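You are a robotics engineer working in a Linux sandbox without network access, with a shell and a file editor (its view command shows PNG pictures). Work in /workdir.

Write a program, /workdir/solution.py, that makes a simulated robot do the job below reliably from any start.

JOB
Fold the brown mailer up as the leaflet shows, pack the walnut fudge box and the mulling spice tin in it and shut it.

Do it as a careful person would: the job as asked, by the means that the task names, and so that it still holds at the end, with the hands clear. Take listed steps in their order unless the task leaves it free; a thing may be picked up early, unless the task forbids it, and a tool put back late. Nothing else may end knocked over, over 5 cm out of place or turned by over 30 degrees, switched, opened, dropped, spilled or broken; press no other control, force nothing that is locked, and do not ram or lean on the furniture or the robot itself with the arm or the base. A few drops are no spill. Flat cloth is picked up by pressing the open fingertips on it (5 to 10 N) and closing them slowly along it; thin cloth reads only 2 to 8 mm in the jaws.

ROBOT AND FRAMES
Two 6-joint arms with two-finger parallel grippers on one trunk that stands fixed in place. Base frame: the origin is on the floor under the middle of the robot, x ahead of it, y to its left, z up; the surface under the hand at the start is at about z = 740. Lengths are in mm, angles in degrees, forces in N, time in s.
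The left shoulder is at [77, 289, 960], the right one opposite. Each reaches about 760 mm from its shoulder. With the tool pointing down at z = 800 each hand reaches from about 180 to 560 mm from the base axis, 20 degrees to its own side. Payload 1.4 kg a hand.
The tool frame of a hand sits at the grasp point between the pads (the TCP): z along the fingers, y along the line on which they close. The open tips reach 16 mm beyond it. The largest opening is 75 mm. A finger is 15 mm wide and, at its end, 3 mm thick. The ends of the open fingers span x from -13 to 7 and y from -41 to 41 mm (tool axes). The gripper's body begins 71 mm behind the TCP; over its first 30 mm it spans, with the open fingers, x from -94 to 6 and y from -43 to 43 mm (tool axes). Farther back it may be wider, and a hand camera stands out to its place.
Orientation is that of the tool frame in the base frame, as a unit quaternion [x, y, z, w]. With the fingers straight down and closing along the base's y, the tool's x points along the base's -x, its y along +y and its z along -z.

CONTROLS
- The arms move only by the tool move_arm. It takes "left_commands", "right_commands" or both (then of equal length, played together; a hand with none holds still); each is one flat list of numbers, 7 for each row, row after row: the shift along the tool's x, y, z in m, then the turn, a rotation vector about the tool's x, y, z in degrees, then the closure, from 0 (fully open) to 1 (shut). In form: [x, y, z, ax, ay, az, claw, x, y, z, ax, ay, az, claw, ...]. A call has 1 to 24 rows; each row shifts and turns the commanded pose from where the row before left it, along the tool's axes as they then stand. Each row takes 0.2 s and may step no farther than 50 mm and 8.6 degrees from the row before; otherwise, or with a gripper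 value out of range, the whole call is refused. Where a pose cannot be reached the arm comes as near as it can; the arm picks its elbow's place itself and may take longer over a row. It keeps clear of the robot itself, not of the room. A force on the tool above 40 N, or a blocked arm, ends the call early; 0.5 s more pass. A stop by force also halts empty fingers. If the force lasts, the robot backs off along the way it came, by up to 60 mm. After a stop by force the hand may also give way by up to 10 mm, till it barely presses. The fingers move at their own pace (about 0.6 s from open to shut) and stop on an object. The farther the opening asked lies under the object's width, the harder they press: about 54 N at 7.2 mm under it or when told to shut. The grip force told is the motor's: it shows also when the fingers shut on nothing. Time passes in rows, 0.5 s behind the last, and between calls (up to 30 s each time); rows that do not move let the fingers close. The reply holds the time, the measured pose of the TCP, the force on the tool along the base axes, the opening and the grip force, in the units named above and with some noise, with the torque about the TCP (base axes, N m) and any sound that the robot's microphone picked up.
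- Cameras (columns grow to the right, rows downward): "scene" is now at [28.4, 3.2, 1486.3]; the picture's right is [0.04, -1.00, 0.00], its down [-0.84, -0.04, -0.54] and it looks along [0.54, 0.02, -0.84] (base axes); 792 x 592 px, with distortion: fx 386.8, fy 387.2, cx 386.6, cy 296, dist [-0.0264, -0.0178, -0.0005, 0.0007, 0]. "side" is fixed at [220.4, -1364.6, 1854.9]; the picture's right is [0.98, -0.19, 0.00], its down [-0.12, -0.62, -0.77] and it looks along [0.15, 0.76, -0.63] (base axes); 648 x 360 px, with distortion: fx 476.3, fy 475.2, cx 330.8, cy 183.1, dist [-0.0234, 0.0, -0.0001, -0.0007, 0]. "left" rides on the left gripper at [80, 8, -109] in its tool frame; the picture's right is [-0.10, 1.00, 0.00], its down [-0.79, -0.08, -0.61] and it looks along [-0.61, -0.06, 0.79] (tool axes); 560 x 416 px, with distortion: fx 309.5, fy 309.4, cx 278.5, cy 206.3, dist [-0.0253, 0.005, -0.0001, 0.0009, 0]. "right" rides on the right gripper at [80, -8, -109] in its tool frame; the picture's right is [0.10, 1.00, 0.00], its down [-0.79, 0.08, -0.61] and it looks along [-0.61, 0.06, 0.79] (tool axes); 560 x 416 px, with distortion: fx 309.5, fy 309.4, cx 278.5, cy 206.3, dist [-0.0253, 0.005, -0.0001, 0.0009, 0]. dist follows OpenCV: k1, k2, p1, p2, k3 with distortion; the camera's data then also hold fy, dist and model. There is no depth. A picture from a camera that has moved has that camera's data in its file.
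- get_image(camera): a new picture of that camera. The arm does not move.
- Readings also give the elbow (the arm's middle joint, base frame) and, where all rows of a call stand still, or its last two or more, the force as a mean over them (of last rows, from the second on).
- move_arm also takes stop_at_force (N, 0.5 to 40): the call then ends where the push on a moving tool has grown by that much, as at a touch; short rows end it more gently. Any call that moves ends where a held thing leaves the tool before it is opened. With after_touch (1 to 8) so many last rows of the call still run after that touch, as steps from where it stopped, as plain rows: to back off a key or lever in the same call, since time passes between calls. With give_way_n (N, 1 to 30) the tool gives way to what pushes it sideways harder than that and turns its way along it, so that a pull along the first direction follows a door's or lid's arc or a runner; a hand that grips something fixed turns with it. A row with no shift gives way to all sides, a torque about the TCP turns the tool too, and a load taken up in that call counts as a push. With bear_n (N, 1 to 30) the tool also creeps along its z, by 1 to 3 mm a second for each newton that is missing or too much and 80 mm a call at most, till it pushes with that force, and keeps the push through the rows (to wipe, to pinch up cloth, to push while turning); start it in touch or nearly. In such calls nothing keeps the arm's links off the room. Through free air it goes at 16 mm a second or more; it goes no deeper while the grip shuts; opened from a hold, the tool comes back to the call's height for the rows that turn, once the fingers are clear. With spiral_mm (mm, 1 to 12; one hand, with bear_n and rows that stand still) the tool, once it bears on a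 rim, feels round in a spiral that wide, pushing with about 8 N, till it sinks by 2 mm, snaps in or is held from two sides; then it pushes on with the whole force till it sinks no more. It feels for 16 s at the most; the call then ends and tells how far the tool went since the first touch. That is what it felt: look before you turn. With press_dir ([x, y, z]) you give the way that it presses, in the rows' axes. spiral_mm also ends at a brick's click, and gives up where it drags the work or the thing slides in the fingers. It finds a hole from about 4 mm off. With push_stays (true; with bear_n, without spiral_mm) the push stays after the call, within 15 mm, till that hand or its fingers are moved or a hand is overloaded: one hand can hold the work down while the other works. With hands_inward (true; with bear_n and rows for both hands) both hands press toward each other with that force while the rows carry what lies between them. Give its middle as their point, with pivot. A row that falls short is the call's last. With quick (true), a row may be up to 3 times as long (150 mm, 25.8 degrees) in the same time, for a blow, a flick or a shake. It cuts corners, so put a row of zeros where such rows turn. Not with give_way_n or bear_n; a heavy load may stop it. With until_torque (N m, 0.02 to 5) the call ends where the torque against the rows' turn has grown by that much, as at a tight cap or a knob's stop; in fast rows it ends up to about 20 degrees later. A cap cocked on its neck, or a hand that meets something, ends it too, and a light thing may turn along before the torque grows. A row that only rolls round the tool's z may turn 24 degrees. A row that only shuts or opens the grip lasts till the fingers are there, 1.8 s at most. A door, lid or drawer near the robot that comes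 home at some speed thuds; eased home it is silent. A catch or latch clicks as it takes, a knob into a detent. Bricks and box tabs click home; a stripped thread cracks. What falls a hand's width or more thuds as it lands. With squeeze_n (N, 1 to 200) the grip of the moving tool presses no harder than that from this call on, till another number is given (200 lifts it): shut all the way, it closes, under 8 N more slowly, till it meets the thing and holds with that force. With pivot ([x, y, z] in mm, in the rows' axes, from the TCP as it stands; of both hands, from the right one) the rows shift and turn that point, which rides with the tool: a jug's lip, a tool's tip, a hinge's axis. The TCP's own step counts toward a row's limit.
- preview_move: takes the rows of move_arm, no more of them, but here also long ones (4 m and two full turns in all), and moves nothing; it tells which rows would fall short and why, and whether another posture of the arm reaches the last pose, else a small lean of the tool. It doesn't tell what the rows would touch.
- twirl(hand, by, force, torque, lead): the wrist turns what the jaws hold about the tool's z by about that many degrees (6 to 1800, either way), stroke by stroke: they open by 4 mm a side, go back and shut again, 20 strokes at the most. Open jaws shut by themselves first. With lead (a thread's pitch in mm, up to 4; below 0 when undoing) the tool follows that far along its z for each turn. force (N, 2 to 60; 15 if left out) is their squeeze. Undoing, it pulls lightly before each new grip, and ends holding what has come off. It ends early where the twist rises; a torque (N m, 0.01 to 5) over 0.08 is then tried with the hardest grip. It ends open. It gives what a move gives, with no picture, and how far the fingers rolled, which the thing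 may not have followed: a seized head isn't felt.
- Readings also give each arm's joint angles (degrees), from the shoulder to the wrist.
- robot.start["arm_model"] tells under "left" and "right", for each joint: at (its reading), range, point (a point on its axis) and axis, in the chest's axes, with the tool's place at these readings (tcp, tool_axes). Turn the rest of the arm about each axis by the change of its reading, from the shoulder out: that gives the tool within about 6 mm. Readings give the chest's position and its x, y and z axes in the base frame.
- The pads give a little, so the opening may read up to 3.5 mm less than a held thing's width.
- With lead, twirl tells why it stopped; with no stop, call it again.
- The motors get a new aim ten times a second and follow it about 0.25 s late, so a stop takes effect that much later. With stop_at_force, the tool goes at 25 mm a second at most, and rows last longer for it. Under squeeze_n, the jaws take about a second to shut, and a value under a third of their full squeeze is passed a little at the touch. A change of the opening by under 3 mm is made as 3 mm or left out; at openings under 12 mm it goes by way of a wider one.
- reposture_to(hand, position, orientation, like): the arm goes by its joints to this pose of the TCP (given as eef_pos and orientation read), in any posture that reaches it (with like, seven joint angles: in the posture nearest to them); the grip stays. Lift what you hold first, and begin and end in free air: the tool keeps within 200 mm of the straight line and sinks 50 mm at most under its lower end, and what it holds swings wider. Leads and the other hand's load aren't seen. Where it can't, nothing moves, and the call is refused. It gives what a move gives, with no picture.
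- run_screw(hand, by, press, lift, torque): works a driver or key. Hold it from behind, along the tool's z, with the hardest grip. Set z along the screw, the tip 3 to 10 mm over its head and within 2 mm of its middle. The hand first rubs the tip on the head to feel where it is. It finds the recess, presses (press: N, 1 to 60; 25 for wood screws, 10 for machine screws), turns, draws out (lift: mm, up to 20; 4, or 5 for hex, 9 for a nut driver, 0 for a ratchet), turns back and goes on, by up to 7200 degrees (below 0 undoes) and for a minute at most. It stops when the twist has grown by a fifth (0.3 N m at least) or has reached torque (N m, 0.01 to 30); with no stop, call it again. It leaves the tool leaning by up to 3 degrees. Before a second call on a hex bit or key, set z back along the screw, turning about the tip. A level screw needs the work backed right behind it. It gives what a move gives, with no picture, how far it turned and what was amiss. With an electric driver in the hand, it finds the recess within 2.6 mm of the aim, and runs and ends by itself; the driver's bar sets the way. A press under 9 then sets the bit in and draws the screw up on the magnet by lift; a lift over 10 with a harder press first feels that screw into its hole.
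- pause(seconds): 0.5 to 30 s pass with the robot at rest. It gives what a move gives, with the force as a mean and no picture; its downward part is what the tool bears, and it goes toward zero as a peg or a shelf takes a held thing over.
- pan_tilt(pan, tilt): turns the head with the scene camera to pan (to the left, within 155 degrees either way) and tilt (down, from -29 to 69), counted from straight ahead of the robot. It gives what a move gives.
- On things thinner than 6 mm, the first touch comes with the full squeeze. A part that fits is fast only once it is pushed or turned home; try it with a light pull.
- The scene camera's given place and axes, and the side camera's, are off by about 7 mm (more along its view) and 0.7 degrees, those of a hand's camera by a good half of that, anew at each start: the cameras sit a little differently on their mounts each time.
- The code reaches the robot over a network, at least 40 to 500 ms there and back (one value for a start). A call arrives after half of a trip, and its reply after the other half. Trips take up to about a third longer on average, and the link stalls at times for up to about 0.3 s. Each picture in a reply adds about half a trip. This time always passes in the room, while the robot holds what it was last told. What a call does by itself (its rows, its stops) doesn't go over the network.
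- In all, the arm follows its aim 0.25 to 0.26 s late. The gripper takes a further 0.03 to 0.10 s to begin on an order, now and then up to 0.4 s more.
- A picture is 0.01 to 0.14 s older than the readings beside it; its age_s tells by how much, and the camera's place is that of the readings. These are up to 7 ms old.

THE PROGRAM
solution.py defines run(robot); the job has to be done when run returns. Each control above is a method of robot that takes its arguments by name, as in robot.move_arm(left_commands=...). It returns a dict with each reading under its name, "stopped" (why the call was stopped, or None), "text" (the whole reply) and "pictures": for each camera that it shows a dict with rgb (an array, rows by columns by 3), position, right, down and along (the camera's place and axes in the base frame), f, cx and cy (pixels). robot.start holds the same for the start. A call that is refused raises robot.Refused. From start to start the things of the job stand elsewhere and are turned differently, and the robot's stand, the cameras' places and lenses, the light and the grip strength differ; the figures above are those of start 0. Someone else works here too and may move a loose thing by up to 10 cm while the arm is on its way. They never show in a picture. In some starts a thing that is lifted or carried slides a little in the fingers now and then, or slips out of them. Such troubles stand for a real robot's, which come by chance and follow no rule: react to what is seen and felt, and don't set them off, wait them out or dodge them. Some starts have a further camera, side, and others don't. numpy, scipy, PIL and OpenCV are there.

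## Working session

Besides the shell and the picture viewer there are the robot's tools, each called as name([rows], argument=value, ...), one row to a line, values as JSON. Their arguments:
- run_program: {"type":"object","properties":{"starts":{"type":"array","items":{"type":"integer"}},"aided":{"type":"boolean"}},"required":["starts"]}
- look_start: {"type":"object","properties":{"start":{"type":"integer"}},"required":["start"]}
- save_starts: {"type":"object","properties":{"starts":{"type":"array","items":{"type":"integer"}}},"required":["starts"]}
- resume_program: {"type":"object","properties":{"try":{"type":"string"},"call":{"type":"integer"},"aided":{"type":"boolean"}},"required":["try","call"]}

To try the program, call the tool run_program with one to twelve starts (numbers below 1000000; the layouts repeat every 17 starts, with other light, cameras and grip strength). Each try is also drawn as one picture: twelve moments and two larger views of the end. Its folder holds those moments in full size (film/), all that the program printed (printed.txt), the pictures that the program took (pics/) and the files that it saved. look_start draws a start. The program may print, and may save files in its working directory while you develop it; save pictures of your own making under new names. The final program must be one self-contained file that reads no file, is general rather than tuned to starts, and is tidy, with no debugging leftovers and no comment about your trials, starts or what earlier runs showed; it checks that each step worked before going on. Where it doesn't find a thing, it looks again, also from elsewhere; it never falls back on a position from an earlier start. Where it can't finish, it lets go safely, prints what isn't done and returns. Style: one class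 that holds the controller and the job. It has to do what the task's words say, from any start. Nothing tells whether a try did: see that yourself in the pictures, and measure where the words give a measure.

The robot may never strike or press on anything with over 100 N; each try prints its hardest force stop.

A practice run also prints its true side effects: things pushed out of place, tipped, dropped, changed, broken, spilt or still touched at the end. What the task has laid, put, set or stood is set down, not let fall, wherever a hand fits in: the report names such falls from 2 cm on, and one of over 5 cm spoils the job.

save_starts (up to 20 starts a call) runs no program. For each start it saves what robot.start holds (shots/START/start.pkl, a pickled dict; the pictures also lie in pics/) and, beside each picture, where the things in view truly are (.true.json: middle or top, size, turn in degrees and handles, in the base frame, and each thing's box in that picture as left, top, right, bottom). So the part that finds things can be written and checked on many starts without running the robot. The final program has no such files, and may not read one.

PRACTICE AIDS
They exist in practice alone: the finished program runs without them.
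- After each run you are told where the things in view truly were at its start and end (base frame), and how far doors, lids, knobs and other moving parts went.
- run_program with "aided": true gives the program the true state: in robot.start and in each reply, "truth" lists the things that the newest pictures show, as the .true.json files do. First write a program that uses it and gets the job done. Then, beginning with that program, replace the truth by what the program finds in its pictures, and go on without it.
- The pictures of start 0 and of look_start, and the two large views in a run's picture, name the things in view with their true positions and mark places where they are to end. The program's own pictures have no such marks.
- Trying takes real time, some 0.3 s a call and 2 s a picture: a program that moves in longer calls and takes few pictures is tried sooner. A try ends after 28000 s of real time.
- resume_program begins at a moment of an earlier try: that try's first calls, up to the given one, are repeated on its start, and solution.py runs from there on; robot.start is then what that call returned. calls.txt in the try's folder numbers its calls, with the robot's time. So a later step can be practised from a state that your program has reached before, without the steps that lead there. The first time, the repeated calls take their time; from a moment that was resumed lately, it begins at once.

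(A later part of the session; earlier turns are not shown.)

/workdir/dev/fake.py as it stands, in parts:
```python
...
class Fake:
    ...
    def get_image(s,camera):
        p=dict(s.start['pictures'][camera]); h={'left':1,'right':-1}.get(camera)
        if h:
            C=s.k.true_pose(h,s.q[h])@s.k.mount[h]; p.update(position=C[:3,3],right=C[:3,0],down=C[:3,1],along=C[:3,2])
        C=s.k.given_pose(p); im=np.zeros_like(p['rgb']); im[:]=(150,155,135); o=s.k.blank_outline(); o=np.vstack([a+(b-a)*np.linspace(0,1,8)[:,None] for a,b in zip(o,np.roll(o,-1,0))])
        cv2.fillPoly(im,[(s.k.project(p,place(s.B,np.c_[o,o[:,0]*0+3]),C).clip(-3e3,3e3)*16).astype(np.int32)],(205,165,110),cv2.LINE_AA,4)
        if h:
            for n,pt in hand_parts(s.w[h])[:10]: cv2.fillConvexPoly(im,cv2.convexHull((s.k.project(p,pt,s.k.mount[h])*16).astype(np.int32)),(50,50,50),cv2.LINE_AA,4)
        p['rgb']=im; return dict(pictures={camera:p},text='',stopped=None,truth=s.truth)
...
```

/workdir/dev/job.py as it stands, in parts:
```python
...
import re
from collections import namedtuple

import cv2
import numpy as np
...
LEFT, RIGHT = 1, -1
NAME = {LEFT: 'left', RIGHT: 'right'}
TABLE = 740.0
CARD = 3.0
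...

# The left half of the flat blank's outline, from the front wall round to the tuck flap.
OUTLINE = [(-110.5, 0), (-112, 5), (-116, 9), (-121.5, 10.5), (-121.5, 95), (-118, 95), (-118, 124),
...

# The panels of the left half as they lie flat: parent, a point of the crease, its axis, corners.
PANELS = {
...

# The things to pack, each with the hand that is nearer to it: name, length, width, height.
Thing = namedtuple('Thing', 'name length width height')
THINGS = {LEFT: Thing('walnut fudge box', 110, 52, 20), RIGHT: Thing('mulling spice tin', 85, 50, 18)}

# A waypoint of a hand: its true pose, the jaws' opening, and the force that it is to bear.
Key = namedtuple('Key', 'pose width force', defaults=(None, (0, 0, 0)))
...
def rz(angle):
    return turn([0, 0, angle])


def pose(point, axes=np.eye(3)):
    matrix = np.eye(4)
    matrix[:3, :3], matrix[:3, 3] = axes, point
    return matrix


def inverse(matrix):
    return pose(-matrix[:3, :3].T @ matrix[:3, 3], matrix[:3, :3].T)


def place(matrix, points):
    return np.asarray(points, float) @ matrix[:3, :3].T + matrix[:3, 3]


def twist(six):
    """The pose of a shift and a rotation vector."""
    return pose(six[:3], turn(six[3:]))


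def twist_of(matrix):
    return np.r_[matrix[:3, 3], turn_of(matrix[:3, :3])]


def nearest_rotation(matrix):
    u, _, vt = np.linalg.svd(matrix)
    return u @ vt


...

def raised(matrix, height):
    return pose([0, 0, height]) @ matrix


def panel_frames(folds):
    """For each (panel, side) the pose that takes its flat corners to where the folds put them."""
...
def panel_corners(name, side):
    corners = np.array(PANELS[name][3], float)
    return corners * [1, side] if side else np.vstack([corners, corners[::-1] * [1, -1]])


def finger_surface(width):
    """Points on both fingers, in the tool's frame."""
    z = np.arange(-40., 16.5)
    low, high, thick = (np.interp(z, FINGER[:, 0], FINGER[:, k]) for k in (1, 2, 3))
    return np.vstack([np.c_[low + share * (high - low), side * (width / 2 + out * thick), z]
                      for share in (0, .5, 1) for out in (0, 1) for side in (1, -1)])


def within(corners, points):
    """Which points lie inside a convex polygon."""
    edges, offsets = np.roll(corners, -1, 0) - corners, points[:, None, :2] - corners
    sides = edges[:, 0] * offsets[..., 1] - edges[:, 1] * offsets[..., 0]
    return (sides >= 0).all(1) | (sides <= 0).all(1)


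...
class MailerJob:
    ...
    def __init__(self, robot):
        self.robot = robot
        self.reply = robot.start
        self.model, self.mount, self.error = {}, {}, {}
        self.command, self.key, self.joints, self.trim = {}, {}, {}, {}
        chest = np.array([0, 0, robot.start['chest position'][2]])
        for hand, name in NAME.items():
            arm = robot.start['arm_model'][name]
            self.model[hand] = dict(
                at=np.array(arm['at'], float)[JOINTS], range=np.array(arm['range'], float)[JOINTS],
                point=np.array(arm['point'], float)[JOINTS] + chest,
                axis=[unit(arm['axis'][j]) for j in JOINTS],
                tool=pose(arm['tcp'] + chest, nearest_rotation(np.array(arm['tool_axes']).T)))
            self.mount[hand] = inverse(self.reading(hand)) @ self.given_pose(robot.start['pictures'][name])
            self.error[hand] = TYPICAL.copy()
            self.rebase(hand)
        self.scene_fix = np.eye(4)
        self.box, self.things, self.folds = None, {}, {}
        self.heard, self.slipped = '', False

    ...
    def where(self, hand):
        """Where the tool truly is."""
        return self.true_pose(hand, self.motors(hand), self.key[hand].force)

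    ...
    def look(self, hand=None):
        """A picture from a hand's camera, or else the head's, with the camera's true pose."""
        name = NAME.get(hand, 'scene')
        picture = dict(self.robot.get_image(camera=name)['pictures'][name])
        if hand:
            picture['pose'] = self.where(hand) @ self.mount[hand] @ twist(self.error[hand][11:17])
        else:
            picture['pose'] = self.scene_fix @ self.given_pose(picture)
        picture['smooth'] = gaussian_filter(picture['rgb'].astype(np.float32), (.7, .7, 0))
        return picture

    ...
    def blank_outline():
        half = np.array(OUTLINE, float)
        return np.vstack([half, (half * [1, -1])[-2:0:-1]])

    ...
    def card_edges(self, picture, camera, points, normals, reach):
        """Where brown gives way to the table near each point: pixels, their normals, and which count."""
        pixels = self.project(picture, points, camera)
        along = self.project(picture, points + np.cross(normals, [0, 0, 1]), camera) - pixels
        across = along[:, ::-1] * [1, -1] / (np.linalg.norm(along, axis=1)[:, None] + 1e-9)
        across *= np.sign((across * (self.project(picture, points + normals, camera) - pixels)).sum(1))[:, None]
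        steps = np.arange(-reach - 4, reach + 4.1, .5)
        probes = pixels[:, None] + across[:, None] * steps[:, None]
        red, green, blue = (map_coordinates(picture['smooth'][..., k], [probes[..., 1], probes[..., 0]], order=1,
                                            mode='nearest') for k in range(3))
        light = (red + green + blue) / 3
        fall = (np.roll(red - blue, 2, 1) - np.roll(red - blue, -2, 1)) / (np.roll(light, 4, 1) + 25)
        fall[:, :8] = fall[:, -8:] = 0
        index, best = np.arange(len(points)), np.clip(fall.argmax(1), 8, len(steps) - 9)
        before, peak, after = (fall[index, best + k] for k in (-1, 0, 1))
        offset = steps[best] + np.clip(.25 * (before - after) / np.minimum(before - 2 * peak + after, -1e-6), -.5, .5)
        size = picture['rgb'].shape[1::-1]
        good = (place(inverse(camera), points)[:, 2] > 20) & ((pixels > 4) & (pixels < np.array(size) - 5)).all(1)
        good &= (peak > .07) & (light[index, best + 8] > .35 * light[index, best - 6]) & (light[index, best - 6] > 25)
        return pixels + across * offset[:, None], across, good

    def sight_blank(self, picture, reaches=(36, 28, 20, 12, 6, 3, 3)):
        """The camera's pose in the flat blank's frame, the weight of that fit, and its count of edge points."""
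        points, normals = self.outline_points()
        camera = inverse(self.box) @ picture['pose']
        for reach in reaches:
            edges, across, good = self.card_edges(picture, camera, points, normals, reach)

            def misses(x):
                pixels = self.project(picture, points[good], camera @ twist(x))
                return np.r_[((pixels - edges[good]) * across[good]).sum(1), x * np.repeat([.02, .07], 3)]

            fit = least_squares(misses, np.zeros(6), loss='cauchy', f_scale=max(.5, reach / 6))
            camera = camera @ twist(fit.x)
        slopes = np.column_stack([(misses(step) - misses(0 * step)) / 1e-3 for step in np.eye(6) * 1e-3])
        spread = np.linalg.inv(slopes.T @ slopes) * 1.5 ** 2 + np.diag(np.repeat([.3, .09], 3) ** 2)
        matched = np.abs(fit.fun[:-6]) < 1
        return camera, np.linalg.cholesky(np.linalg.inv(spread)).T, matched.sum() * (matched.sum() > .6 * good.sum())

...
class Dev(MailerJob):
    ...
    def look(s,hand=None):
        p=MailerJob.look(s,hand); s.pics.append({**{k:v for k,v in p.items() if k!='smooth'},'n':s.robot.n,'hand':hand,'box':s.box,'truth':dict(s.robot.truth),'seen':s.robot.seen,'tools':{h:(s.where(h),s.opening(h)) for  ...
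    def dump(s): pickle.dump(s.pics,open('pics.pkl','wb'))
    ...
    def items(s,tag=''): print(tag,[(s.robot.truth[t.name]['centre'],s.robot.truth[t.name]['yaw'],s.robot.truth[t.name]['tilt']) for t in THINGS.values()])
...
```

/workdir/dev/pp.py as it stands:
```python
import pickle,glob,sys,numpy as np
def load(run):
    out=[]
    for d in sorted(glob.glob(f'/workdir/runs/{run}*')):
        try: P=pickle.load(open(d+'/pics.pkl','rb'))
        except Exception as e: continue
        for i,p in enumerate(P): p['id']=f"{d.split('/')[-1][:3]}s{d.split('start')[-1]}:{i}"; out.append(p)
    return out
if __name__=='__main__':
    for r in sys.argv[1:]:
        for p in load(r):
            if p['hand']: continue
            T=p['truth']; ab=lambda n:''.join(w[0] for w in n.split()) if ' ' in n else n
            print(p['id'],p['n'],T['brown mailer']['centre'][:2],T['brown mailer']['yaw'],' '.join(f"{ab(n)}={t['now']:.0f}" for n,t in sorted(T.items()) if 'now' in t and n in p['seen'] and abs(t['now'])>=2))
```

View /workdir/tmp/a.png

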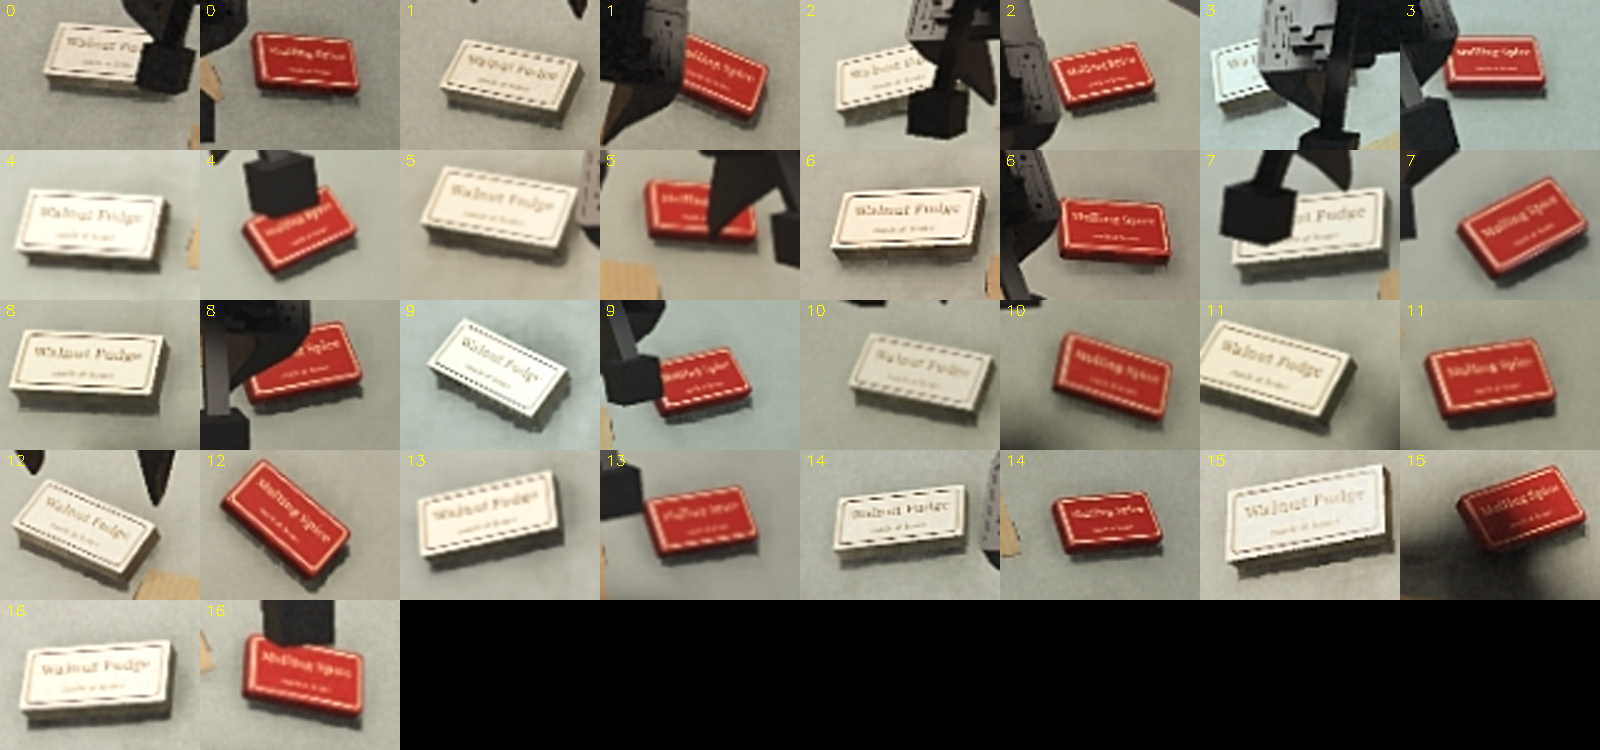

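```bash
cd /workdir; cp -r src src_061; python3 - <<'EOF'
import re
h=open('src/0_head.py').read()
a=h.index("# The left half of the flat blank's outline"); b=h.index("# The panels of the left half")
h=h[:a]+h[b:]
h=h.replace('''def finger_surface(width):''','''def panels_met(eye, points, folds):
    """For each ray from the eye through a point, the number of the first panel that it meets, or -1."""
    first, nearest = np.full(len(points), -1), np.full(len(points), np.inf)
    for number, (key, frame) in enumerate(panel_frames(folds).items()):
        start, ends = place(inverse(frame), eye), place(inverse(frame), points)
        for face in 0, CARD:
            reach = (face - start[2]) / (ends[:, 2] - start[2] + 1e-9)
            met = (reach < nearest) & (eye[2] + reach * (points[:, 2] - eye[2]) > 1)
            met &= within(panel_corners(*key), start + reach[:, None] * (ends - start))
            first[met], nearest[met] = number, reach[met]
    return first


def on_panels(folds, numbers, points):
    """Where the folds put points of the flat blank, each on the panel of its number."""
    frames = np.array(list(panel_frames(folds).values()))[numbers]
    return np.einsum('nij,nj->ni', frames[:, :3, :3], points) + frames[:, :3, 3]


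def silhouette(eye, folds, spacing):
    """The mailer's outline from an eye: its points' panels, their places on the flat blank, and the way outward."""
    numbers, flat, ways = [], [], []
    for number, (key, frame) in enumerate(panel_frames(folds).items()):
        corners = panel_corners(*key)
        for a, b in zip(corners, np.roll(corners, -1, 0)):
            length = np.linalg.norm(b - a)
            for along in np.linspace(3, length - 3, int(length / spacing) + 1) if length >= 9 else []:
                for face, sign in product((0, CARD), (1, -1)):
                    numbers.append(number)
                    flat.append([*a + (b - a) * along / length, face])
                    ways.append(sign * frame[:3, :2] @ (b - a))
    numbers, flat = np.array(numbers), np.array(flat)
    points = on_panels(folds, numbers, flat)
    outward = np.cross(ways, points - eye)
    outward /= np.linalg.norm(outward, axis=1)[:, None]
    inside, beside, beyond = (panels_met(eye, points + outward * step, folds) >= 0 for step in (-.2, .2, 7))
    keep = inside & ~beside & ~beyond & (points[:, 2] > 1)
    return numbers[keep], flat[keep], outward[keep]


def finger_surface(width):''')
h=h.replace("from collections import namedtuple\n","from collections import namedtuple\nfrom itertools import product\n")
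h=h.replace('''def raised(matrix, height):''','''def on_table(x, y, yaw=0.):
    return pose([x, y, TABLE], rz(yaw))


def grid(*axes):
    return np.stack(np.meshgrid(*axes, indexing='ij'), -1).reshape(-1, len(axes))


def raised(matrix, height):''')
open('src/0_head.py','w').write(h)
EOF
cat > src/2_see.py <<'EOF'

    # ---------------------------------------------------------------- pictures

    @staticmethod
    def given_pose(picture):
        axes = np.column_stack([picture['right'], picture['down'], picture['along']])
        return pose(picture['position'], nearest_rotation(axes))

    def look(self, hand=None):
        """A picture from a hand's camera, or else the head's, with the camera's true pose."""
        name = NAME.get(hand, 'scene')
        picture = dict(self.robot.get_image(camera=name)['pictures'][name])
        if hand:
            picture['pose'] = self.where(hand) @ self.mount[hand] @ twist(self.error[hand][11:17])
        else:
            picture['pose'] = self.scene_fix @ self.given_pose(picture)
        return self.develop(picture)

    def develop(self, picture):
        """Add a picture's colours relative to the table's, and maps of how light, brown, red and pale it is."""
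        smooth = gaussian_filter(picture['rgb'].astype(np.float32), (.7, .7, 0)) + 6
        points = grid(np.arange(200, 640, 10), np.arange(-600, 601, 10), [TABLE])
        colours = np.stack([self.sample(picture, smooth[..., k], points) for k in range(3)], -1)
        colours = colours[colours[:, 1] > .6 * np.percentile(colours[colours[:, 1] > 0, 1], 80)]
        warmth = colours[:, 0] / colours[:, 1]
        red, green, blue = np.moveaxis(smooth / np.median(colours[warmth <= np.percentile(warmth, 40)], 0), -1, 0)
        picture.update(light=(red + green + blue) / 3, tint=red - blue, red=np.clip(red - green, 0, .5),
                       brown=np.clip(np.log(red / blue) / .14 - .7, 0, 1), pale=np.log(np.maximum(blue, .7)))
        return picture

    @staticmethod
    def project(picture, points, camera=None):
        local = place(inverse(picture['pose'] if camera is None else camera), points)
        x, y = np.moveaxis(local[..., :2] / np.maximum(local[..., 2:], 1e-3), -1, 0)
        k1, k2, p1, p2 = picture.get('dist', [0] * 4)[:4]
        r2 = np.minimum(x * x + y * y, 2.5)
        gain = 1 + k1 * r2 + k2 * r2 * r2
        column = (x * gain + 2 * p1 * x * y + p2 * (r2 + 2 * x * x)) * picture['f'] + picture['cx']
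        row = (y * gain + p1 * (r2 + 2 * y * y) + 2 * p2 * x * y) * picture.get('fy', picture['f']) + picture['cy']
        return np.stack([column, row], -1)

    def sample(self, picture, values, points):
        """A map's values where the picture shows the points, and zero for points out of view."""
        pixels = self.project(picture, points)
        return map_coordinates(values, [pixels[..., 1], pixels[..., 0]], order=1)

    def search(self, picture, values, probes, start, reach, swing):
        """The pose on the table, near the start, at which a map falls most across an outline, and its least fall.

        For a margin, probes gives the points inside the outline, and those outside each of its sides."""
        for step in 10, 3.3, 1.1:
            inside, outside = probes(2 + step * .6)
            pitch = np.degrees(step / np.linalg.norm(outside[..., :2], axis=-1).mean())
            shifts, found = grid(*[np.arange(-(reach // step), reach // step + 1) * step] * 2, [0]), []
            for yaw in np.arange(-(swing // pitch), swing // pitch + 1) * pitch:
                at = start @ pose([0, 0, 0], rz(yaw))
                falls = (self.sample(picture, values, place(at, inside) + shifts[:, None]).mean(-1)[:, None]
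                         - self.sample(picture, values, place(at, outside) + shifts[:, None, None]).mean(-1))
                scores = falls.min(1) + falls.mean(1) / 3
                found.append((scores.max(), pose(shifts[scores.argmax()]) @ at, falls[scores.argmax()].min()))
            _, start, fall = max(found, key=lambda entry: entry[0])
            reach, swing = step * 1.1, pitch * 1.1
        return start, fall

    def spot_thing(self, picture, thing, near, reach):
        """A thing's pose on the table, if the picture shows it within reach of a pose."""
        def probes(margin):
            along, half = np.linspace(-.8, .8, 5), np.array([thing.length / 2, thing.width / 2, thing.height])
            sides = [grid([sign * (1 + margin / half[0])], along, [1]) for sign in (1, -1)]
            sides += [grid(along, [sign * (1 + margin / half[1])], [1]) for sign in (1, -1)]
            return grid(np.linspace(-.75, .75, 6), [-.6, 0, .6], [1]) * half, np.array(sides) * half

        at, fall = self.search(picture, picture[thing.look], probes, near, reach, 90)
        self.dbg_fall = fall
        return at if fall > thing.contrast else None

    def card_edges(self, picture, camera, points, outward, reach):
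        """Where brown gives way to the table near each point: pixels, their normals, and which count."""
        pixels = self.project(picture, points, camera)
        across = self.project(picture, points + outward, camera) - pixels
        along = self.project(picture, points + np.cross(outward, points - camera[:3, 3]) / 300, camera) - pixels
        along /= np.linalg.norm(along, axis=1)[:, None] + 1e-9
        across -= along * (across * along).sum(1)[:, None]
        across /= np.linalg.norm(across, axis=1)[:, None] + 1e-9
        steps = np.arange(-reach - 4, reach + 4.1, .5)
        probes = pixels[:, None] + across[:, None] * steps[:, None]
        light, tint = (map_coordinates(picture[name], [probes[..., 1], probes[..., 0]], order=1, mode='nearest')
                       for name in ('light', 'tint'))
        fall = np.roll(tint, 2, 1) - np.roll(tint, -2, 1)
        sharp = fall / (np.roll(light, 4, 1) + .15)
        sharp[:, :8] = sharp[:, -8:] = 0
        index, best = np.arange(len(points)), np.clip(sharp.argmax(1), 8, len(steps) - 9)
        before, peak, after = (sharp[index, best + k] for k in (-1, 0, 1))
        offset = steps[best] + np.clip(.25 * (before - after) / np.minimum(before - 2 * peak + after, -1e-6), -.5, .5)
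        size = picture['rgb'].shape[1::-1]
        good = (place(inverse(camera), points)[:, 2] > 20) & ((pixels > 4) & (pixels < np.array(size) - 5)).all(1)
        good &= (peak > .07) & (light[index, best + 8] > .35 * light[index, best - 6]) & (light[index, best - 6] > .15)
        return pixels + across * offset[:, None], across, good

    def sight_blank(self, picture, reaches=(36, 28, 20, 12, 6, 3, 3)):
        """The camera's pose in the flat blank's frame, the weight of that fit, and its count of edge points."""
        camera = inverse(self.box) @ picture['pose']
        _, points, outward = silhouette(camera[:3, 3], {}, 4)
        for reach in reaches:
            edges, across, good = self.card_edges(picture, camera, points, outward, reach)

            def misses(x):
                pixels = self.project(picture, points[good], camera @ twist(x))
                return np.r_[((pixels - edges[good]) * across[good]).sum(1), x * np.repeat([.02, .07], 3)]

            fit = least_squares(misses, np.zeros(6), loss='cauchy', f_scale=max(.5, reach / 6))
            camera = camera @ twist(fit.x)
        slopes = np.column_stack([(misses(step) - misses(0 * step)) / 1e-3 for step in np.eye(6) * 1e-3])
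        spread = np.linalg.inv(slopes.T @ slopes) * 1.5 ** 2 + np.diag(np.repeat([.3, .09], 3) ** 2)
        matched = np.abs(fit.fun[:-6]) < 1
        return camera, np.linalg.cholesky(np.linalg.inv(spread)).T, matched.sum() * (matched.sum() > .6 * good.sum())

    def spot_mailer(self, picture, near, reach, swing):
        """The mailer's rough pose, within a reach and a swing of a given one."""
        numbers, flat, outward = silhouette(place(inverse(near), picture['pose'][:3, 3]), self.folds, 30)
        points = on_panels(self.folds, numbers, flat)
        return self.search(picture, picture['brown'], lambda margin: (points - outward * margin, (points + outward * margin)[None]),
                           near, reach, swing)[0]

    def fit_mailer(self, picture, box, reaches=(6, 4, 2.5, 2)):
        """The mailer's pose and folds that put its outline on the picture's edges, and the share that fits."""
        folds = dict(self.folds)
        free = [key for key in folds if key[0] in ('back', 'lid', 'tuck', 'wing')]
        for reach in reaches:
            camera = inverse(box) @ picture['pose']
            numbers, flat, outward = silhouette(camera[:3, 3], folds, 5)
            edges, across, good = self.card_edges(picture, camera, on_panels(folds, numbers, flat), outward, reach)

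            def misses(x):
                points = place(pose([*x[:2], 0], rz(x[2])), on_panels({**folds, **dict(zip(free, x[3:]))}, numbers, flat))
                off = ((self.project(picture, points, camera) - edges) * across).sum(1)
                return np.r_[off[good], x[:3] / 20, (x[3:] - [self.folds[key] for key in free]) / 8]

            fit = least_squares(misses, np.r_[0, 0, 0, [folds[key] for key in free]], loss='cauchy',
                                f_scale=max(.6, reach / 4), ftol=1e-4)
            box, folds = box @ pose([*fit.x[:2], 0], rz(fit.x[2])), {**folds, **dict(zip(free, fit.x[3:]))}
        return box, folds, (np.abs(fit.fun[:good.sum()]) < 1).sum() / len(good)

    def best_folds(self, picture, choices):
        """Of several changes to the folds, the one whose panels best explain the picture's colour and shading."""
        eye, swept = place(inverse(self.box), picture['pose'][:3, 3]), []
        frames = [panel_frames({**self.folds, **choice}) for choice in choices]
        for key in frames[0]:
            if not all(np.allclose(frames[0][key], other[key]) for other in frames):
                swept += [place(other[key], np.pad(panel_corners(*key), ((0, 0), (0, 1)))) for other in frames]
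        swept = np.vstack(swept)
        swept = eye + (swept - eye) * (eye[2] / (eye[2] - swept[:, 2:]))
        low, high = swept.min(0) - 8, swept.max(0) + 8
        pitch = max(1.5, np.sqrt(np.prod((high - low)[:2]) / 6000))
        points = grid(np.arange(low[0], high[0], pitch), np.arange(low[1], high[1], pitch), [0])
        brown, light = (self.sample(picture, picture[name], place(self.box, points)) for name in ('brown', 'light'))
        shade, costs = np.log(light + .1), []
        for choice in choices:
            panels = panels_met(eye, points, {**self.folds, **choice})
            uneven = [np.minimum(np.abs(shade[panels == k] - np.median(shade[panels == k])), .6).sum()
                      for k in np.unique(panels[panels >= 0])]
            costs.append(np.abs(brown - (panels >= 0)).sum() + sum(uneven))
        self.dbg_costs = np.array(costs) * pitch ** 2
        return choices[int(np.argmin(costs))]
EOF
python3 - <<'EOF'
h=open('/workdir/src/0_head.py').read()
h=h.replace("""# The things to pack, each with the hand that is nearer to it: name, length, width, height.
Thing = namedtuple('Thing', 'name length width height')
THINGS = {LEFT: Thing('walnut fudge box', 110, 52, 20), RIGHT: Thing('mulling spice tin', 85, 50, 18)}""",
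"""# The things to pack, each with the hand that is nearer to it: its size, and how it stands out from the table.
Thing = namedtuple('Thing', 'name length width height look contrast')
THINGS = {LEFT: Thing('walnut fudge box', 110, 52, 20, 'pale', .04), RIGHT: Thing('mulling spice tin', 85, 50, 18, 'red', .12)}""")
open('/workdir/src/0_head.py','w').write(h)
d=open('/workdir/dev/harness.py').read()
d=d.replace("if k!='smooth'","if k not in('light','tint','red','brown','pale')")
open('/workdir/dev/harness.py','w').write(d)
f=open('/workdir/dev/fake.py').read()
f=f.replace("""o=s.k.blank_outline(); o=np.vstack([a+(b-a)*np.linspace(0,1,8)[:,None] for a,b in zip(o,np.roll(o,-1,0))])
        cv2.fillPoly(im,[(s.k.project(p,place(s.B,np.c_[o,o[:,0]*0+3]),C).clip(-3e3,3e3)*16).astype(np.int32)],(205,165,110),cv2.LINE_AA,4)""",
"""pass
        for k in panel_frames({}):
            o=panel_corners(*k); o=np.vstack([a+(b-a)*np.linspace(0,1,8)[:,None] for a,b in zip(o,np.roll(o,-1,0))])
            cv2.fillPoly(im,[(s.k.project(p,place(s.B,np.c_[o,o[:,0]*0+3]),C).clip(-3e3,3e3)*16).astype(np.int32)],(205,165,110),cv2.LINE_AA,4)""")
open('/workdir/dev/fake.py','w').write(f)
EOF
cat src/[0-8]*.py dev/harness.py > dev/job.py; cat > dev/v3.py <<'EOF'
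from fake import *
import pp,time
def err(a,b,mod=360): e=twist_of(inverse(a)@b); return np.round([e[0],e[1],(e[5]+mod/2)%mod-mod/2],1)
def test(tag,j,p,T):
    p['pose']=j.given_pose(p); t0=time.time(); j.develop(p); j.folds={}
    m=T['brown mailer']; B=on_table(*m['centre'][:2],m['yaw']+90)
    b=j.spot_mailer(p,on_table(370,30),200,60); t1=time.time(); j.box,_,share=j.fit_mailer(p,b); t2=time.time()
    cam,w,n=j.sight_blank(p,(4,3,3)); p['pose']=j.box@cam; s=f"{tag} {err(j.box,b)} {err(B,j.box)} {share:.2f} n={n} t={t1-t0:.1f},{t2-t1:.1f}"
    for h,t in THINGS.items():
        t0=time.time(); at=j.spot_thing(p,t,on_table(400,340*h),230); m=T[t.name]; M=j.box@inverse(B)@on_table(*m['centre'][:2],m['yaw'])
        s+=f" | {j.dbg_fall:.2f} {None if at is None else err(M,at,180)} t={time.time()-t0:.1f}"
    print(s)
for n in range(17):
    f=Fake(n); test(n,f.k,dict(f.start['pictures']['scene']),{t['name']:t for t in f.truth})
for p in pp.load('049')+pp.load('050'):
    if not p['hand']: test(p['id'],f.k,p,p['truth'])
EOF
cd dev; python3 v3.py
```

```text
0 [ 0.1 -1.2 -0. ] [14.8 -8.1 -0.6] 0.58 n=275 t=0.9,0.3 | 0.20 [-16.1  -1.8   0.7] t=0.1 | 0.34 [-5.1 -2.1  1.6] t=0.1
1 [-0.3  0.5 -0.1] [ 1.6 -7.3  0.4] 0.77 n=352 t=0.8,0.3 | 0.24 [ 2.2 -0.1  0.5] t=0.1 | 0.32 [  2.4  -5.2 -11.7] t=0.1
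2 [-0.1 -0.4  0.1] [ 0.3  2.2 -0.3] 0.53 n=258 t=0.9,0.3 | 0.16 [134.   -2.2  26.1] t=0.1 | 0.35 [-5.   0.4 -3.2] t=0.1
3 [ 0.6  0.9 -0.1] [13.4 10.1  0.1] 0.29 n=305 t=0.8,0.3 | 0.16 [ 94.7 -61.2  31.8] t=0.1 | 0.36 [-2.2 -5.3 -0.7] t=0.1
4 [ 0.  -0.4  0. ] [-0.6  6.7  0.2] 0.53 n=298 t=0.8,0.3 | 0.24 [ 1.8  2.1 -0.3] t=0.1 | 0.32 [-6.  -8.5 -1.4] t=0.1
5 [ 0.8 -0.6  0.1] [10.9 -0.   0.6] 0.49 n=337 t=0.9,0.3 | 0.31 [ 2.   3.3 -1.6] t=0.1 | 0.28 [-24.4  -8.8  76.2] t=0.1
6 [-1.   0.2 -0.2] [-1.9 -3.4 -1.2] 0.68 n=325 t=0.9,0.4 | 0.31 [ 3.2 -1.9  1.5] t=0.1 | 0.34 [-3.7 -1.1  2.2] t=0.1
7 [ 0.4 -4.9  0.4] [-6.8 -7.2  0.1] 0.45 n=343 t=0.9,0.4 | 0.36 [ 3.8  0.1 -0.1] t=0.1 | 0.36 [-5.4 -0.1 -3.3] t=0.1
8 [ 3.6 -4.3  0.9] [12.   5.1  0.3] 0.33 n=330 t=0.8,0.4 | 0.26 [ 1.9  1.3 -0.7] t=0.1 | 0.32 [-4.7 -7.9  3.1] t=0.1
9 [-0.3 -0.6  0.1] [-0.5  5.2 -0.6] 0.86 n=394 t=0.9,0.4 | 0.28 [1.6 1.5 1. ] t=0.1 | 0.38 [ 0.1 -1.7 -1.3] t=0.1
10 [-0.1  1.2 -0.2] [ -4.1 -11.7  -0.1] 0.66 n=334 t=0.8,0.4 | 0.23 [ 0.6 -0.2 -0.4] t=0.1 | 0.39 [-6.6 -2.6  0.1] t=0.1
11 [-0.8  0.4 -0.5] [-12.4  15.7  -0.8] 0.30 n=287 t=0.9,0.4 | 0.28 [ 5.  -1.4  0.1] t=0.1 | 0.35 [-2.8 -0.5 -5.5] t=0.1
12 [-1.1  0.3 -0. ] [-2.9 11.7  0.8] 0.68 n=319 t=0.8,0.3 | 0.20 [ 2.  -0.4  0.8] t=0.1 | 0.37 [-2.4 -3.9  0.3] t=0.1
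13 [ 3.1  6.  -1.2] [9.2 3.2 0.1] 0.31 n=338 t=0.9,0.4 | 0.28 [ 3.4 -0.1 -0.6] t=0.1 | 0.36 [-4.8 -1.9 -4.6] t=0.1
14 [ 0.5 -1.3  0.1] [ 3.9 -4.9 -0.1] 0.52 n=289 t=0.9,0.4 | 0.26 [ 4.5 -3.5  0.1] t=0.1 | 0.35 [-5.5 -1.  -0.3] t=0.1
15 [ 3.3  2.5 -1. ] [ 13.2 -15.6   0.8] 0.25 n=283 t=0.9,0.4 | 0.26 [ 3.1 -2.   0.9] t=0.1 | 0.32 [-4.1  2.  -3.8] t=0.1
16 [ 0.7 -0.   0. ] [-1.1  1.2  0.1] 0.76 n=402 t=0.9,0.4 | 0.25 [ 2.7 -1.4  0.4] t=0.1 | 0.38 [-3.8 -3.9  0.8] t=0.1
049s0:0 [ 0.3  0.1 -0. ] [14.9 -8.4 -0.6] 0.92 n=428 t=0.9,0.4 | 0.33 [ 2.5 -0.8  0.7] t=0.1 | 0.36 [-5.4 -2.2  1.6] t=0.1
049s14:0 [ 0.5 -0.4 -0.1] [ 4.8 -1.5 -0.5] 0.65 n=423 t=0.9,0.4 | 0.29 [ 3.7 -2.7 -0.1] t=0.1 | 0.35 [-5.4 -0.2 -0. ] t=0.1
049s14:25 [-0.  -1.2  0.1] [ 4.9 -1.8 -0.2] 0.65 n=424 t=0.9,0.4 | 0.30 [ 2.4 -1.1 -0.4] t=0.1 | 0.35 [-5.9 -1.7  1.2] t=0.1
049s14:26 [ 0.1 -1.1  0.1] [ 4.8 -1.9 -0.2] 0.65 n=424 t=0.9,0.4 | 0.30 [ 1.4 -3.9  0.2] t=0.1 | 0.34 [-6.5 -1.2 -6.3] t=0.1
049s14:27 [-0.6 -0.5  0. ] [ 5.  -1.1  0. ] 0.65 n=426 t=0.9,0.4 | 0.30 [ 3. -4. -0.] t=0.1 | 0.34 [-6.9 -3.6 -3.5] t=0.1
049s14:28 [ 1.  -1.2  0.1] [ 5.6 -1.3 -0.5] 0.57 n=378 t=0.9,0.4 | 0.30 [-0.1 -4.   0.5] t=0.1 | 0.34 [-6.6 -0.  -5.9] t=0.1
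049s8:0 [ 0.7  1.  -0. ] [12.5 -0.1  0.9] 0.33 n=366 t=0.9,0.4 | 0.27 [ 1.4  0.6 -0. ] t=0.1 | 0.39 [-5.5 -3.2 -3.6] t=0.1
049s8:25 [ 1.3  1.9 -0. ] [12.5 -0.1  0.9] 0.33 n=367 t=0.9,0.4 | 0.28 [ 1.4  0.6 -0. ] t=0.1 | 0.38 [-6.4 -2.7 -0.5] t=0.1
049s8:26 [ 1.4  1.9 -0. ] [12.4 -0.   0.9] 0.33 n=368 t=0.9,0.4 | 0.29 [ 2.4 -2.2 -0.9] t=0.1 | 0.32 [-1.9  9.1 -3.4] t=0.1
049s8:27 [-0.4 -4.2  0.4] [11.7  3.5 -0.1] 0.40 n=422 t=0.9,0.4 | 0.30 [ 0.1 -2.6  0.1] t=0.1 | 0.32 [ 4.1  7.6 -0.9] t=0.1
049s8:28 [-0.5  1.  -0.1] [11.3  4.1  0.6] 0.42 n=423 t=0.9,0.4 | 0.29 [ 4.7 -2.5  0.1] t=0.1 | 0.32 [-1.3  7.6 -3.1] t=0.1
049s8:29 [ 0.2  0.4 -0.1] [11.7  4.6  0.2] 0.41 n=424 t=0.9,0.4 | 0.29 [ 1.5 -2.6  0.5] t=0.1 | 0.31 [ 2.   7.5 -2.7] t=0.1
050s14:0 [ 0.5 -0.3 -0.1] [ 4.8 -1.5 -0.5] 0.65 n=423 t=0.9,0.4 | 0.29 [ 3.7 -2.7 -0.1] t=0.1 | 0.35 [-5.4 -0.2 -0. ] t=0.1
050s14:25 [ 0.5 -0.4 -0. ] [ 4.7 -1.4 -0.5] 0.67 n=424 t=0.9,0.4 | 0.29 [ 3.9 -1.9  1.2] t=0.1 | 0.35 [-5.5 -1.   0. ] t=0.1
050s14:26 [ 0.5 -0.3 -0. ] [ 4.8 -1.6 -0.5] 0.67 n=425 t=0.9,0.4 | 0.31 [-0.3 -4.6  0.5] t=0.1 | 0.33 [2.6 6.9 0.5] t=0.1
050s14:27 [-0.4 -1.  -0.1] [ 5.4 -1.7  0. ] 0.61 n=399 t=0.9,0.4 | 0.31 [ 2.9 -3.2 -0. ] t=0.1 | 0.31 [-1.5  7.3 -3.1] t=0.1
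050s4:0 [ 0.2 -1.2  0. ] [-0.4  6.4  0.2] 0.57 n=328 t=0.9,0.4 | 0.25 [ 1.6  2.  -0.3] t=0.1 | 0.35 [-5.8 -2.9 -2.7] t=0.1
050s4:25 [ 0.2 -1.2 -0. ] [-0.3  6.5 -0.8] 0.58 n=328 t=0.9,0.4 | 0.25 [ 1.8 -3.4  0.7] t=0.1 | 0.35 [-5.3  2.8 -1.8] t=0.1
050s4:26 [ 0.2 -1.2  0. ] [-0.3  6.5 -0.8] 0.58 n=329 t=0.9,0.4 | 0.24 [-4.  -3.9  0.8] t=0.1 | 0.33 [ 1.7  6.2 -0.7] t=0.1
050s4:27 [-0.1 -0.1 -0.1] [-1.   4.8  0.2] 0.63 n=385 t=0.9,0.4 | 0.24 [ 3.2 -3.9 -0.2] t=0.1 | 0.31 [-6.1  6.1 -1.6] t=0.1
050s8:0 [ 0.6  1.  -0. ] [12.6 -0.1  0.9] 0.33 n=366 t=0.8,0.4 | 0.27 [ 1.4  0.6 -0. ] t=0.1 | 0.39 [-5.5 -3.3 -3.6] t=0.1
050s8:25 [-0.6 -3.   0.5] [11.7  2.6  0.6] 0.39 n=367 t=0.9,0.4 | 0.28 [ 2.2  1.2 -1. ] t=0.1 | 0.40 [-6.  -3.1 -0.8] t=0.1
050s8:26 [ 1.4  2.  -0. ] [12.4 -0.1  0.9] 0.33 n=368 t=0.8,0.4 | 0.30 [ 2.6 -1.9 -0.3] t=0.1 | 0.41 [-7.3 -0.5 -1.5] t=0.1
050s8:27 [-0.3  0.7 -0.1] [11.8  5.3  0.2] 0.38 n=410 t=0.9,0.4 | 0.30 [ 0.1 -3.3 -0.2] t=0.1 | 0.40 [-4.9 -0.2 -2.3] t=0.1
```

```bash
cd /workdir; python3 - <<'EOF'
s=open('src/2_see.py').read()
a=s.index("    def search("); b=s.index("    def card_edges(")
s=s[:a]+'''    def search(self, picture, values, outline, outward, start, reach, swing, inset=0):
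        """The pose on the table, near the start, at which a map falls most across an outline, and the least fall.

        The outline has a row of points for each of its sides."""
        for step in 9, 3, 1:
            margin, pitch = 2 + step * .6, np.degrees(step / np.linalg.norm(outline[..., :2], axis=-1).mean())
            shifts, found = grid(*[np.arange(-(reach // step), reach // step + 1) * step] * 2, [0]), []
            for yaw in np.arange(-(swing // pitch), swing // pitch + 1) * pitch:
                at = start @ pose([0, 0, 0], rz(yaw))
                inside, outside = (self.sample(picture, values, place(at, outline + outward * way) + shifts[:, None, None])
                                   for way in (-max(margin, inset), margin))
                falls = np.tanh(inside - outside).mean(-1)
                scores = falls.min(1) + falls.mean(1) / 2
                found.append((scores.max(), pose(shifts[scores.argmax()]) @ at, falls[scores.argmax()].min()))
            _, start, fall = max(found, key=lambda entry: entry[0])
            reach, swing = step * 1.4, pitch * 1.4
        return start, fall

    def spot_thing(self, picture, thing, near, reach):
        """A thing's pose on the table, if the picture shows it within reach of a pose."""
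        outward = np.array([[[1, 0, 0]], [[-1, 0, 0]], [[0, 1, 0]], [[0, -1, 0]]])
        outline = outward + np.cross(outward, [0, 0, 1]) * np.linspace(-.75, .75, 7)[:, None]
        outline = outline * [thing.length / 2, thing.width / 2, 0] + outward * (thing.height - thing.level) / 2.5
        at, fall = self.search(picture, picture[thing.look], outline + [0, 0, thing.level], outward, near, reach, 90, 13)
        self.dbg_fall = fall
        return at if fall > .3 else None

'''+s[b:]
a=s.index("        return self.search(picture, picture['brown'], lambda"); b=s.index("    def fit_mailer")
s=s[:a]+"        return self.search(picture, picture['brown'], points[None], outward[None], near, reach, swing)[0]\n\n"+s[b:]
s=s.replace("red=np.clip(red - green, 0, .5),","red=np.log(red / green) / .4,").replace("pale=np.log(np.maximum(blue, .7))","pale=np.log(blue) / .2")
open('src/2_see.py','w').write(s)
h=open('src/0_head.py').read()
a=h.index("# The things to pack"); b=h.index("# A waypoint of a hand")
h=h[:a]+'''# The things to pack, each with the hand that is nearer to it: its size, the map in which it stands
# out from the table, and the height at which its outline shows there.
Thing = namedtuple('Thing', 'name length width height look level')
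THINGS = {LEFT: Thing('walnut fudge box', 110, 52, 20, 'pale', 20), RIGHT: Thing('mulling spice tin', 85, 50, 18, 'red', 10)}

'''+h[b:]
open('src/0_head.py','w').write(h)
EOF
cat src/[0-8]*.py dev/harness.py > dev/job.py; cat > dev/v3.py <<'EOF'
from fake import *
import pp,time
def err(a,b,mod=360): e=twist_of(inverse(a)@b); return np.round([e[0],e[1],(e[5]+mod/2)%mod-mod/2],1)
def test(tag,j,p,T):
    p['pose']=j.given_pose(p); t0=time.time(); j.develop(p); j.folds={}
    m=T['brown mailer']; B=on_table(*m['centre'][:2],m['yaw']+90)
    j.box=j.spot_mailer(p,on_table(370,30),200,60)
    cam,w,n=j.sight_blank(p,(8,5,3,3)); d=twist_of(inverse(p['pose'])@j.box@cam); p['pose']=j.box@cam; b,_,share=j.fit_mailer(p,j.box); s=f"{tag} {np.round(d,1)} {err(j.box,b)} {share:.2f} n={n}"
    for h,t in THINGS.items():
        t0=time.time(); at=j.spot_thing(p,t,on_table(400,340*h),230); m=T[t.name]; M=j.box@inverse(B)@on_table(*m['centre'][:2],m['yaw'])
        s+=f" | {j.dbg_fall:.2f} {None if at is None else err(M,at,180)}"
    print(s)
for n in range(17):
    f=Fake(n); test(n,f.k,dict(f.start['pictures']['scene']),{t['name']:t for t in f.truth})
for p in pp.load('049_start0')+pp.load('050'):
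    if not p['hand']: test(p['id'],f.k,p,p['truth'])
j=f.k
for p in pp.load('050'):
    if p['hand']:
        j.develop(p); t=THINGS[p['hand']]; m=p['truth'][t.name]; M=on_table(*m['centre'][:2],m['yaw']); px=j.project(p,M[:3,3]+[0,0,10])
        if 60<px[0]<500 and 50<px[1]<300: at=j.spot_thing(p,t,M@pose([30,20,0],rz(30)),110); print(p['id'],t.name,px.round(),f"{j.dbg_fall:.2f}",None if at is None else err(M,at,180))
for s in glob.glob('/workdir/runs/050*/state_cal.txt')+['/workdir/runs/016_start9/state_cal.txt'] if (glob:=__import__('glob')) else []:
    d=pickle.loads(zlib.decompress(base64.b64decode(open(s).read()))); print([np.round(d['error'][h][:11],1) for h in NAME])
EOF
cd dev; python3 v3.py
```

```text
0 [-1.7 -1.6  4.  -0.2  0.2  0. ] [0. 0. 0.] 0.60 n=275 | 0.54 [-229.5 -244.7  -63. ] | 0.94 [0.3 3.5 1.4]
1 [ 3.2  3.   1.3  0.2 -0.2  0.2] [-0.   0.1 -0. ] 0.77 n=352 | 0.81 [ 1.3  2.8 -0.7] | 0.70 [ 8.1  2.1 -0.3]
2 [-3.2  4.6  5.3  0.2  0.2 -0.1] [-0. -0.  0.] 0.56 n=258 | 0.48 [-242.9 -257.3  -71.1] | 0.94 [0.6 5.3 0.8]
3 [ 3.8 -8.6 25.  -0.4 -0.2 -0.6] [-0.1  0.   0. ] 0.67 n=304 | 0.54 [ 90.7 -65.6  29. ] | 0.84 [ 0.7 -3.5 -8.2]
4 [-6.9  4.4 10.2  0.3  0.4  0. ] [-0.  0.  0.] 0.65 n=298 | 0.80 [ 1.3  4.  -2. ] | 0.90 [ 0.  -3.9 -1. ]
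5 [ 3.2 -3.5 10.3 -0.3 -0.  -0.3] [-0. -0. -0.] 0.75 n=337 | 0.84 [ 1.3  4.6 -2.8] | 0.73 [ -5.1  -0.9 -19.6]
6 [-0.4 10.1  5.4  0.5  0.   0.3] [-0. -0.  0.] 0.72 n=325 | 0.83 [ 1.4  0.1 -2. ] | 0.92 [ 0.   2.3 -4.4]
7 [12.7  3.8 14.   0.3 -0.7 -0.1] [-0.  0. -0.] 0.74 n=343 | 0.78 [ 15.9  16.2 -52.9] | 0.94 [-0.   3.5 -0.4]
8 [ 4.4 -6.7 16.3 -0.2 -0.3 -0.5] [-0.  0. -0.] 0.73 n=330 | 0.83 [1.4 2.  3.1] | 0.61 [ 2.2 -7.  24.9]
9 [-5.   2.3  2.7  0.1  0.4  0.1] [-0. -0.  0.] 0.87 n=395 | 0.82 [ 0.5  4.3 -2.5] | 0.93 [  5.6   1.1 -10. ]
10 [10.3  3.9 -5.7  0.2 -0.7  0.1] [-0. -0.  0.] 0.73 n=334 | 0.73 [-1.1  2.5  1.1] | 0.96 [-2.4  2.4  0.5]
11 [-38.1   5.5  20.3   0.3   2.4   0.6] [-0. -0.  0.] 0.63 n=287 | 0.85 [ 4.4  1.8 -1.6] | 0.96 [ 1.6  2.6 -1.3]
12 [-6.3  8.4  0.6  0.5  0.4 -0.2] [-0.  0.  0.] 0.70 n=318 | 0.70 [ 1.4  2.8 -0.4] | 0.96 [-1.4  1.3  1.2]
13 [-3.2 -2.6 20.1  0.1  0.1 -0.3] [-0.1  0.  -0. ] 0.74 n=338 | 0.86 [2.1 0.8 2. ] | 0.94 [-0.2 -0.3 -0.1]
14 [ 1.   6.  14.2  0.3  0.1 -0.5] [-0.  0. -0.] 0.63 n=289 | 0.78 [ 2.9 -0.7 -1.4] | 0.94 [-0.4  4.4  2.1]
15 [ 1.7 -6.6 25.5 -0.5  0.2 -0.1] [-0.  0. -0.] 0.63 n=283 | 0.81 [ 1.9  1.3 -0.7] | 0.93 [-0.6  3.8 -2.9]
16 [ 2.   3.4  6.9  0.2 -0.1 -0.1] [-0.  0. -0.] 0.87 n=402 | 0.81 [ 0.3  0.8 -1.1] | 0.95 [-0.   2.5  0.7]
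049s0:0 [ 1.7 -2.6  4.  -0.2 -0.1  0. ] [-0.  0. -0.] 0.94 n=428 | 0.91 [1.3 1.5 0.8] | 0.94 [0.3 3.5 1.4]
050s14:0 [-3.7  3.  13.4  0.2  0.2  0. ] [-0.  0. -0.] 0.93 n=423 | 0.79 [ 3.  -0.1  5.3] | 0.94 [0.3 3.4 1.2]
050s14:25 [-3.8  4.1 13.   0.2  0.2  0. ] [-0.  0. -0.] 0.94 n=424 | 0.80 [ 3.  -0.1  5.3] | 0.94 [-0.6  4.5  2.6]
050s14:26 [-3.   3.6 12.9  0.2  0.2  0. ] [-0.  0.  0.] 0.94 n=425 | 0.88 [ 1.  -4.6 -0.8] | 0.96 [5.9 0.3 1.8]
050s14:27 [-5.4  4.9 12.7  0.3  0.4  0.2] [-0. -0.  0.] 0.88 n=399 | 0.90 [ 3.6 -3.  -2.4] | 0.96 [0.4 1.  0.1]
050s4:0 [-5.3  4.3 10.4  0.3  0.4 -0.2] [-0. -0.  0.] 0.73 n=328 | 0.82 [ 1.5  4.6 -1.1] | 0.90 [ 0.4 -0.4 -4. ]
050s4:25 [-5.4  4.4 10.5  0.4  0.4 -0.2] [-0. -0.  0.] 0.73 n=328 | 0.83 [ 1.6 -0.8 -1.3] | 0.90 [ 0.8  5.4 -3. ]
050s4:26 [-5.3  4.2 10.5  0.3  0.4 -0.2] [-0.  0.  0.] 0.73 n=329 | 0.76 [-2.3 -2.1  3. ] | 0.93 [ 4.8 -1.   0.6]
050s4:27 [-8.   5.2 10.3  0.4  0.5 -0.1] [-0. -0.  0.] 0.84 n=385 | 0.77 [ 4.6 -2.2  2.2] | 0.93 [-0.8 -1.2 -0.3]
050s8:0 [-0.2 -3.3 16.1 -0.1 -0.1  0. ] [-0. -0. -0.] 0.81 n=366 | 0.85 [1.9 1.9 2.5] | 0.97 [-1.6 -1.2 -1. ]
050s8:25 [-0.4 -3.4 16.3 -0.1 -0.1  0. ] [-0. -0.  0.] 0.81 n=367 | 0.87 [1.9 1.9 2.5] | 0.96 [-1.6 -1.2 -1. ]
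050s8:26 [-0.4 -2.9 16.4 -0.  -0.1  0. ] [-0. -0.  0.] 0.81 n=368 | 0.89 [ 2.9 -1.6 -2. ] | 0.97 [-2.5 -0.4  2.8]
050s8:27 [ 6.6 -0.5 14.9 -0.  -0.2 -0.3] [-0.  0.  0.] 0.90 n=410 | 0.90 [ 1.  -3.3 -0.8] | 0.97 [-0.2  0.8  4.1]
050s4:2 walnut fudge box [65. 50.] 0.64 [-1.2  3.1  3. ]
050s8:4 walnut fudge box [ 88. 125.] 0.82 [4.6 2.  3. ]
[array([-0.5,  0.5,  0.2, -0.4, -2.9, -0.1,  2.9,  2.2, -0.9,  0.5, -0.9]), array([ -0.7,   0.1,  -0.5,  -3.4,  -0.1,   0.1, -17.8,   2.6,   0.4,  -0.1,  -0.4])]
[array([  0.4,   0.7,  -0.3,  -3.4,   2.3,   1.6, -15.3,  -2.5,   2.1,  -0. ,  -0.9]), array([-0. ,  0.5,  0.6,  0.9, -1. ,  0.3,  9.3, -3.2, -3.3, -0.2, -1.4])]
[array([ 0.5,  0.7, -0.2, -1.1,  0.5, -2.3, -2.2, -0.6,  0.8, -0. , -0.9]), array([-0.3,  0.8, -0.8,  0.7, -0.8, -2.9, -1.9,  2.1, -3.8, -0.3, -1.1])]
[array([ 0. ,  0.6, -0.4,  2.4,  0.5,  0.9,  9.4, -0.4, -2.9,  0.4, -0.7]), array([-0.2,  0.8,  0.2,  0.8, -0.8, -0.6,  6. , -0. , -2.2, -0.3, -1.3])]
```

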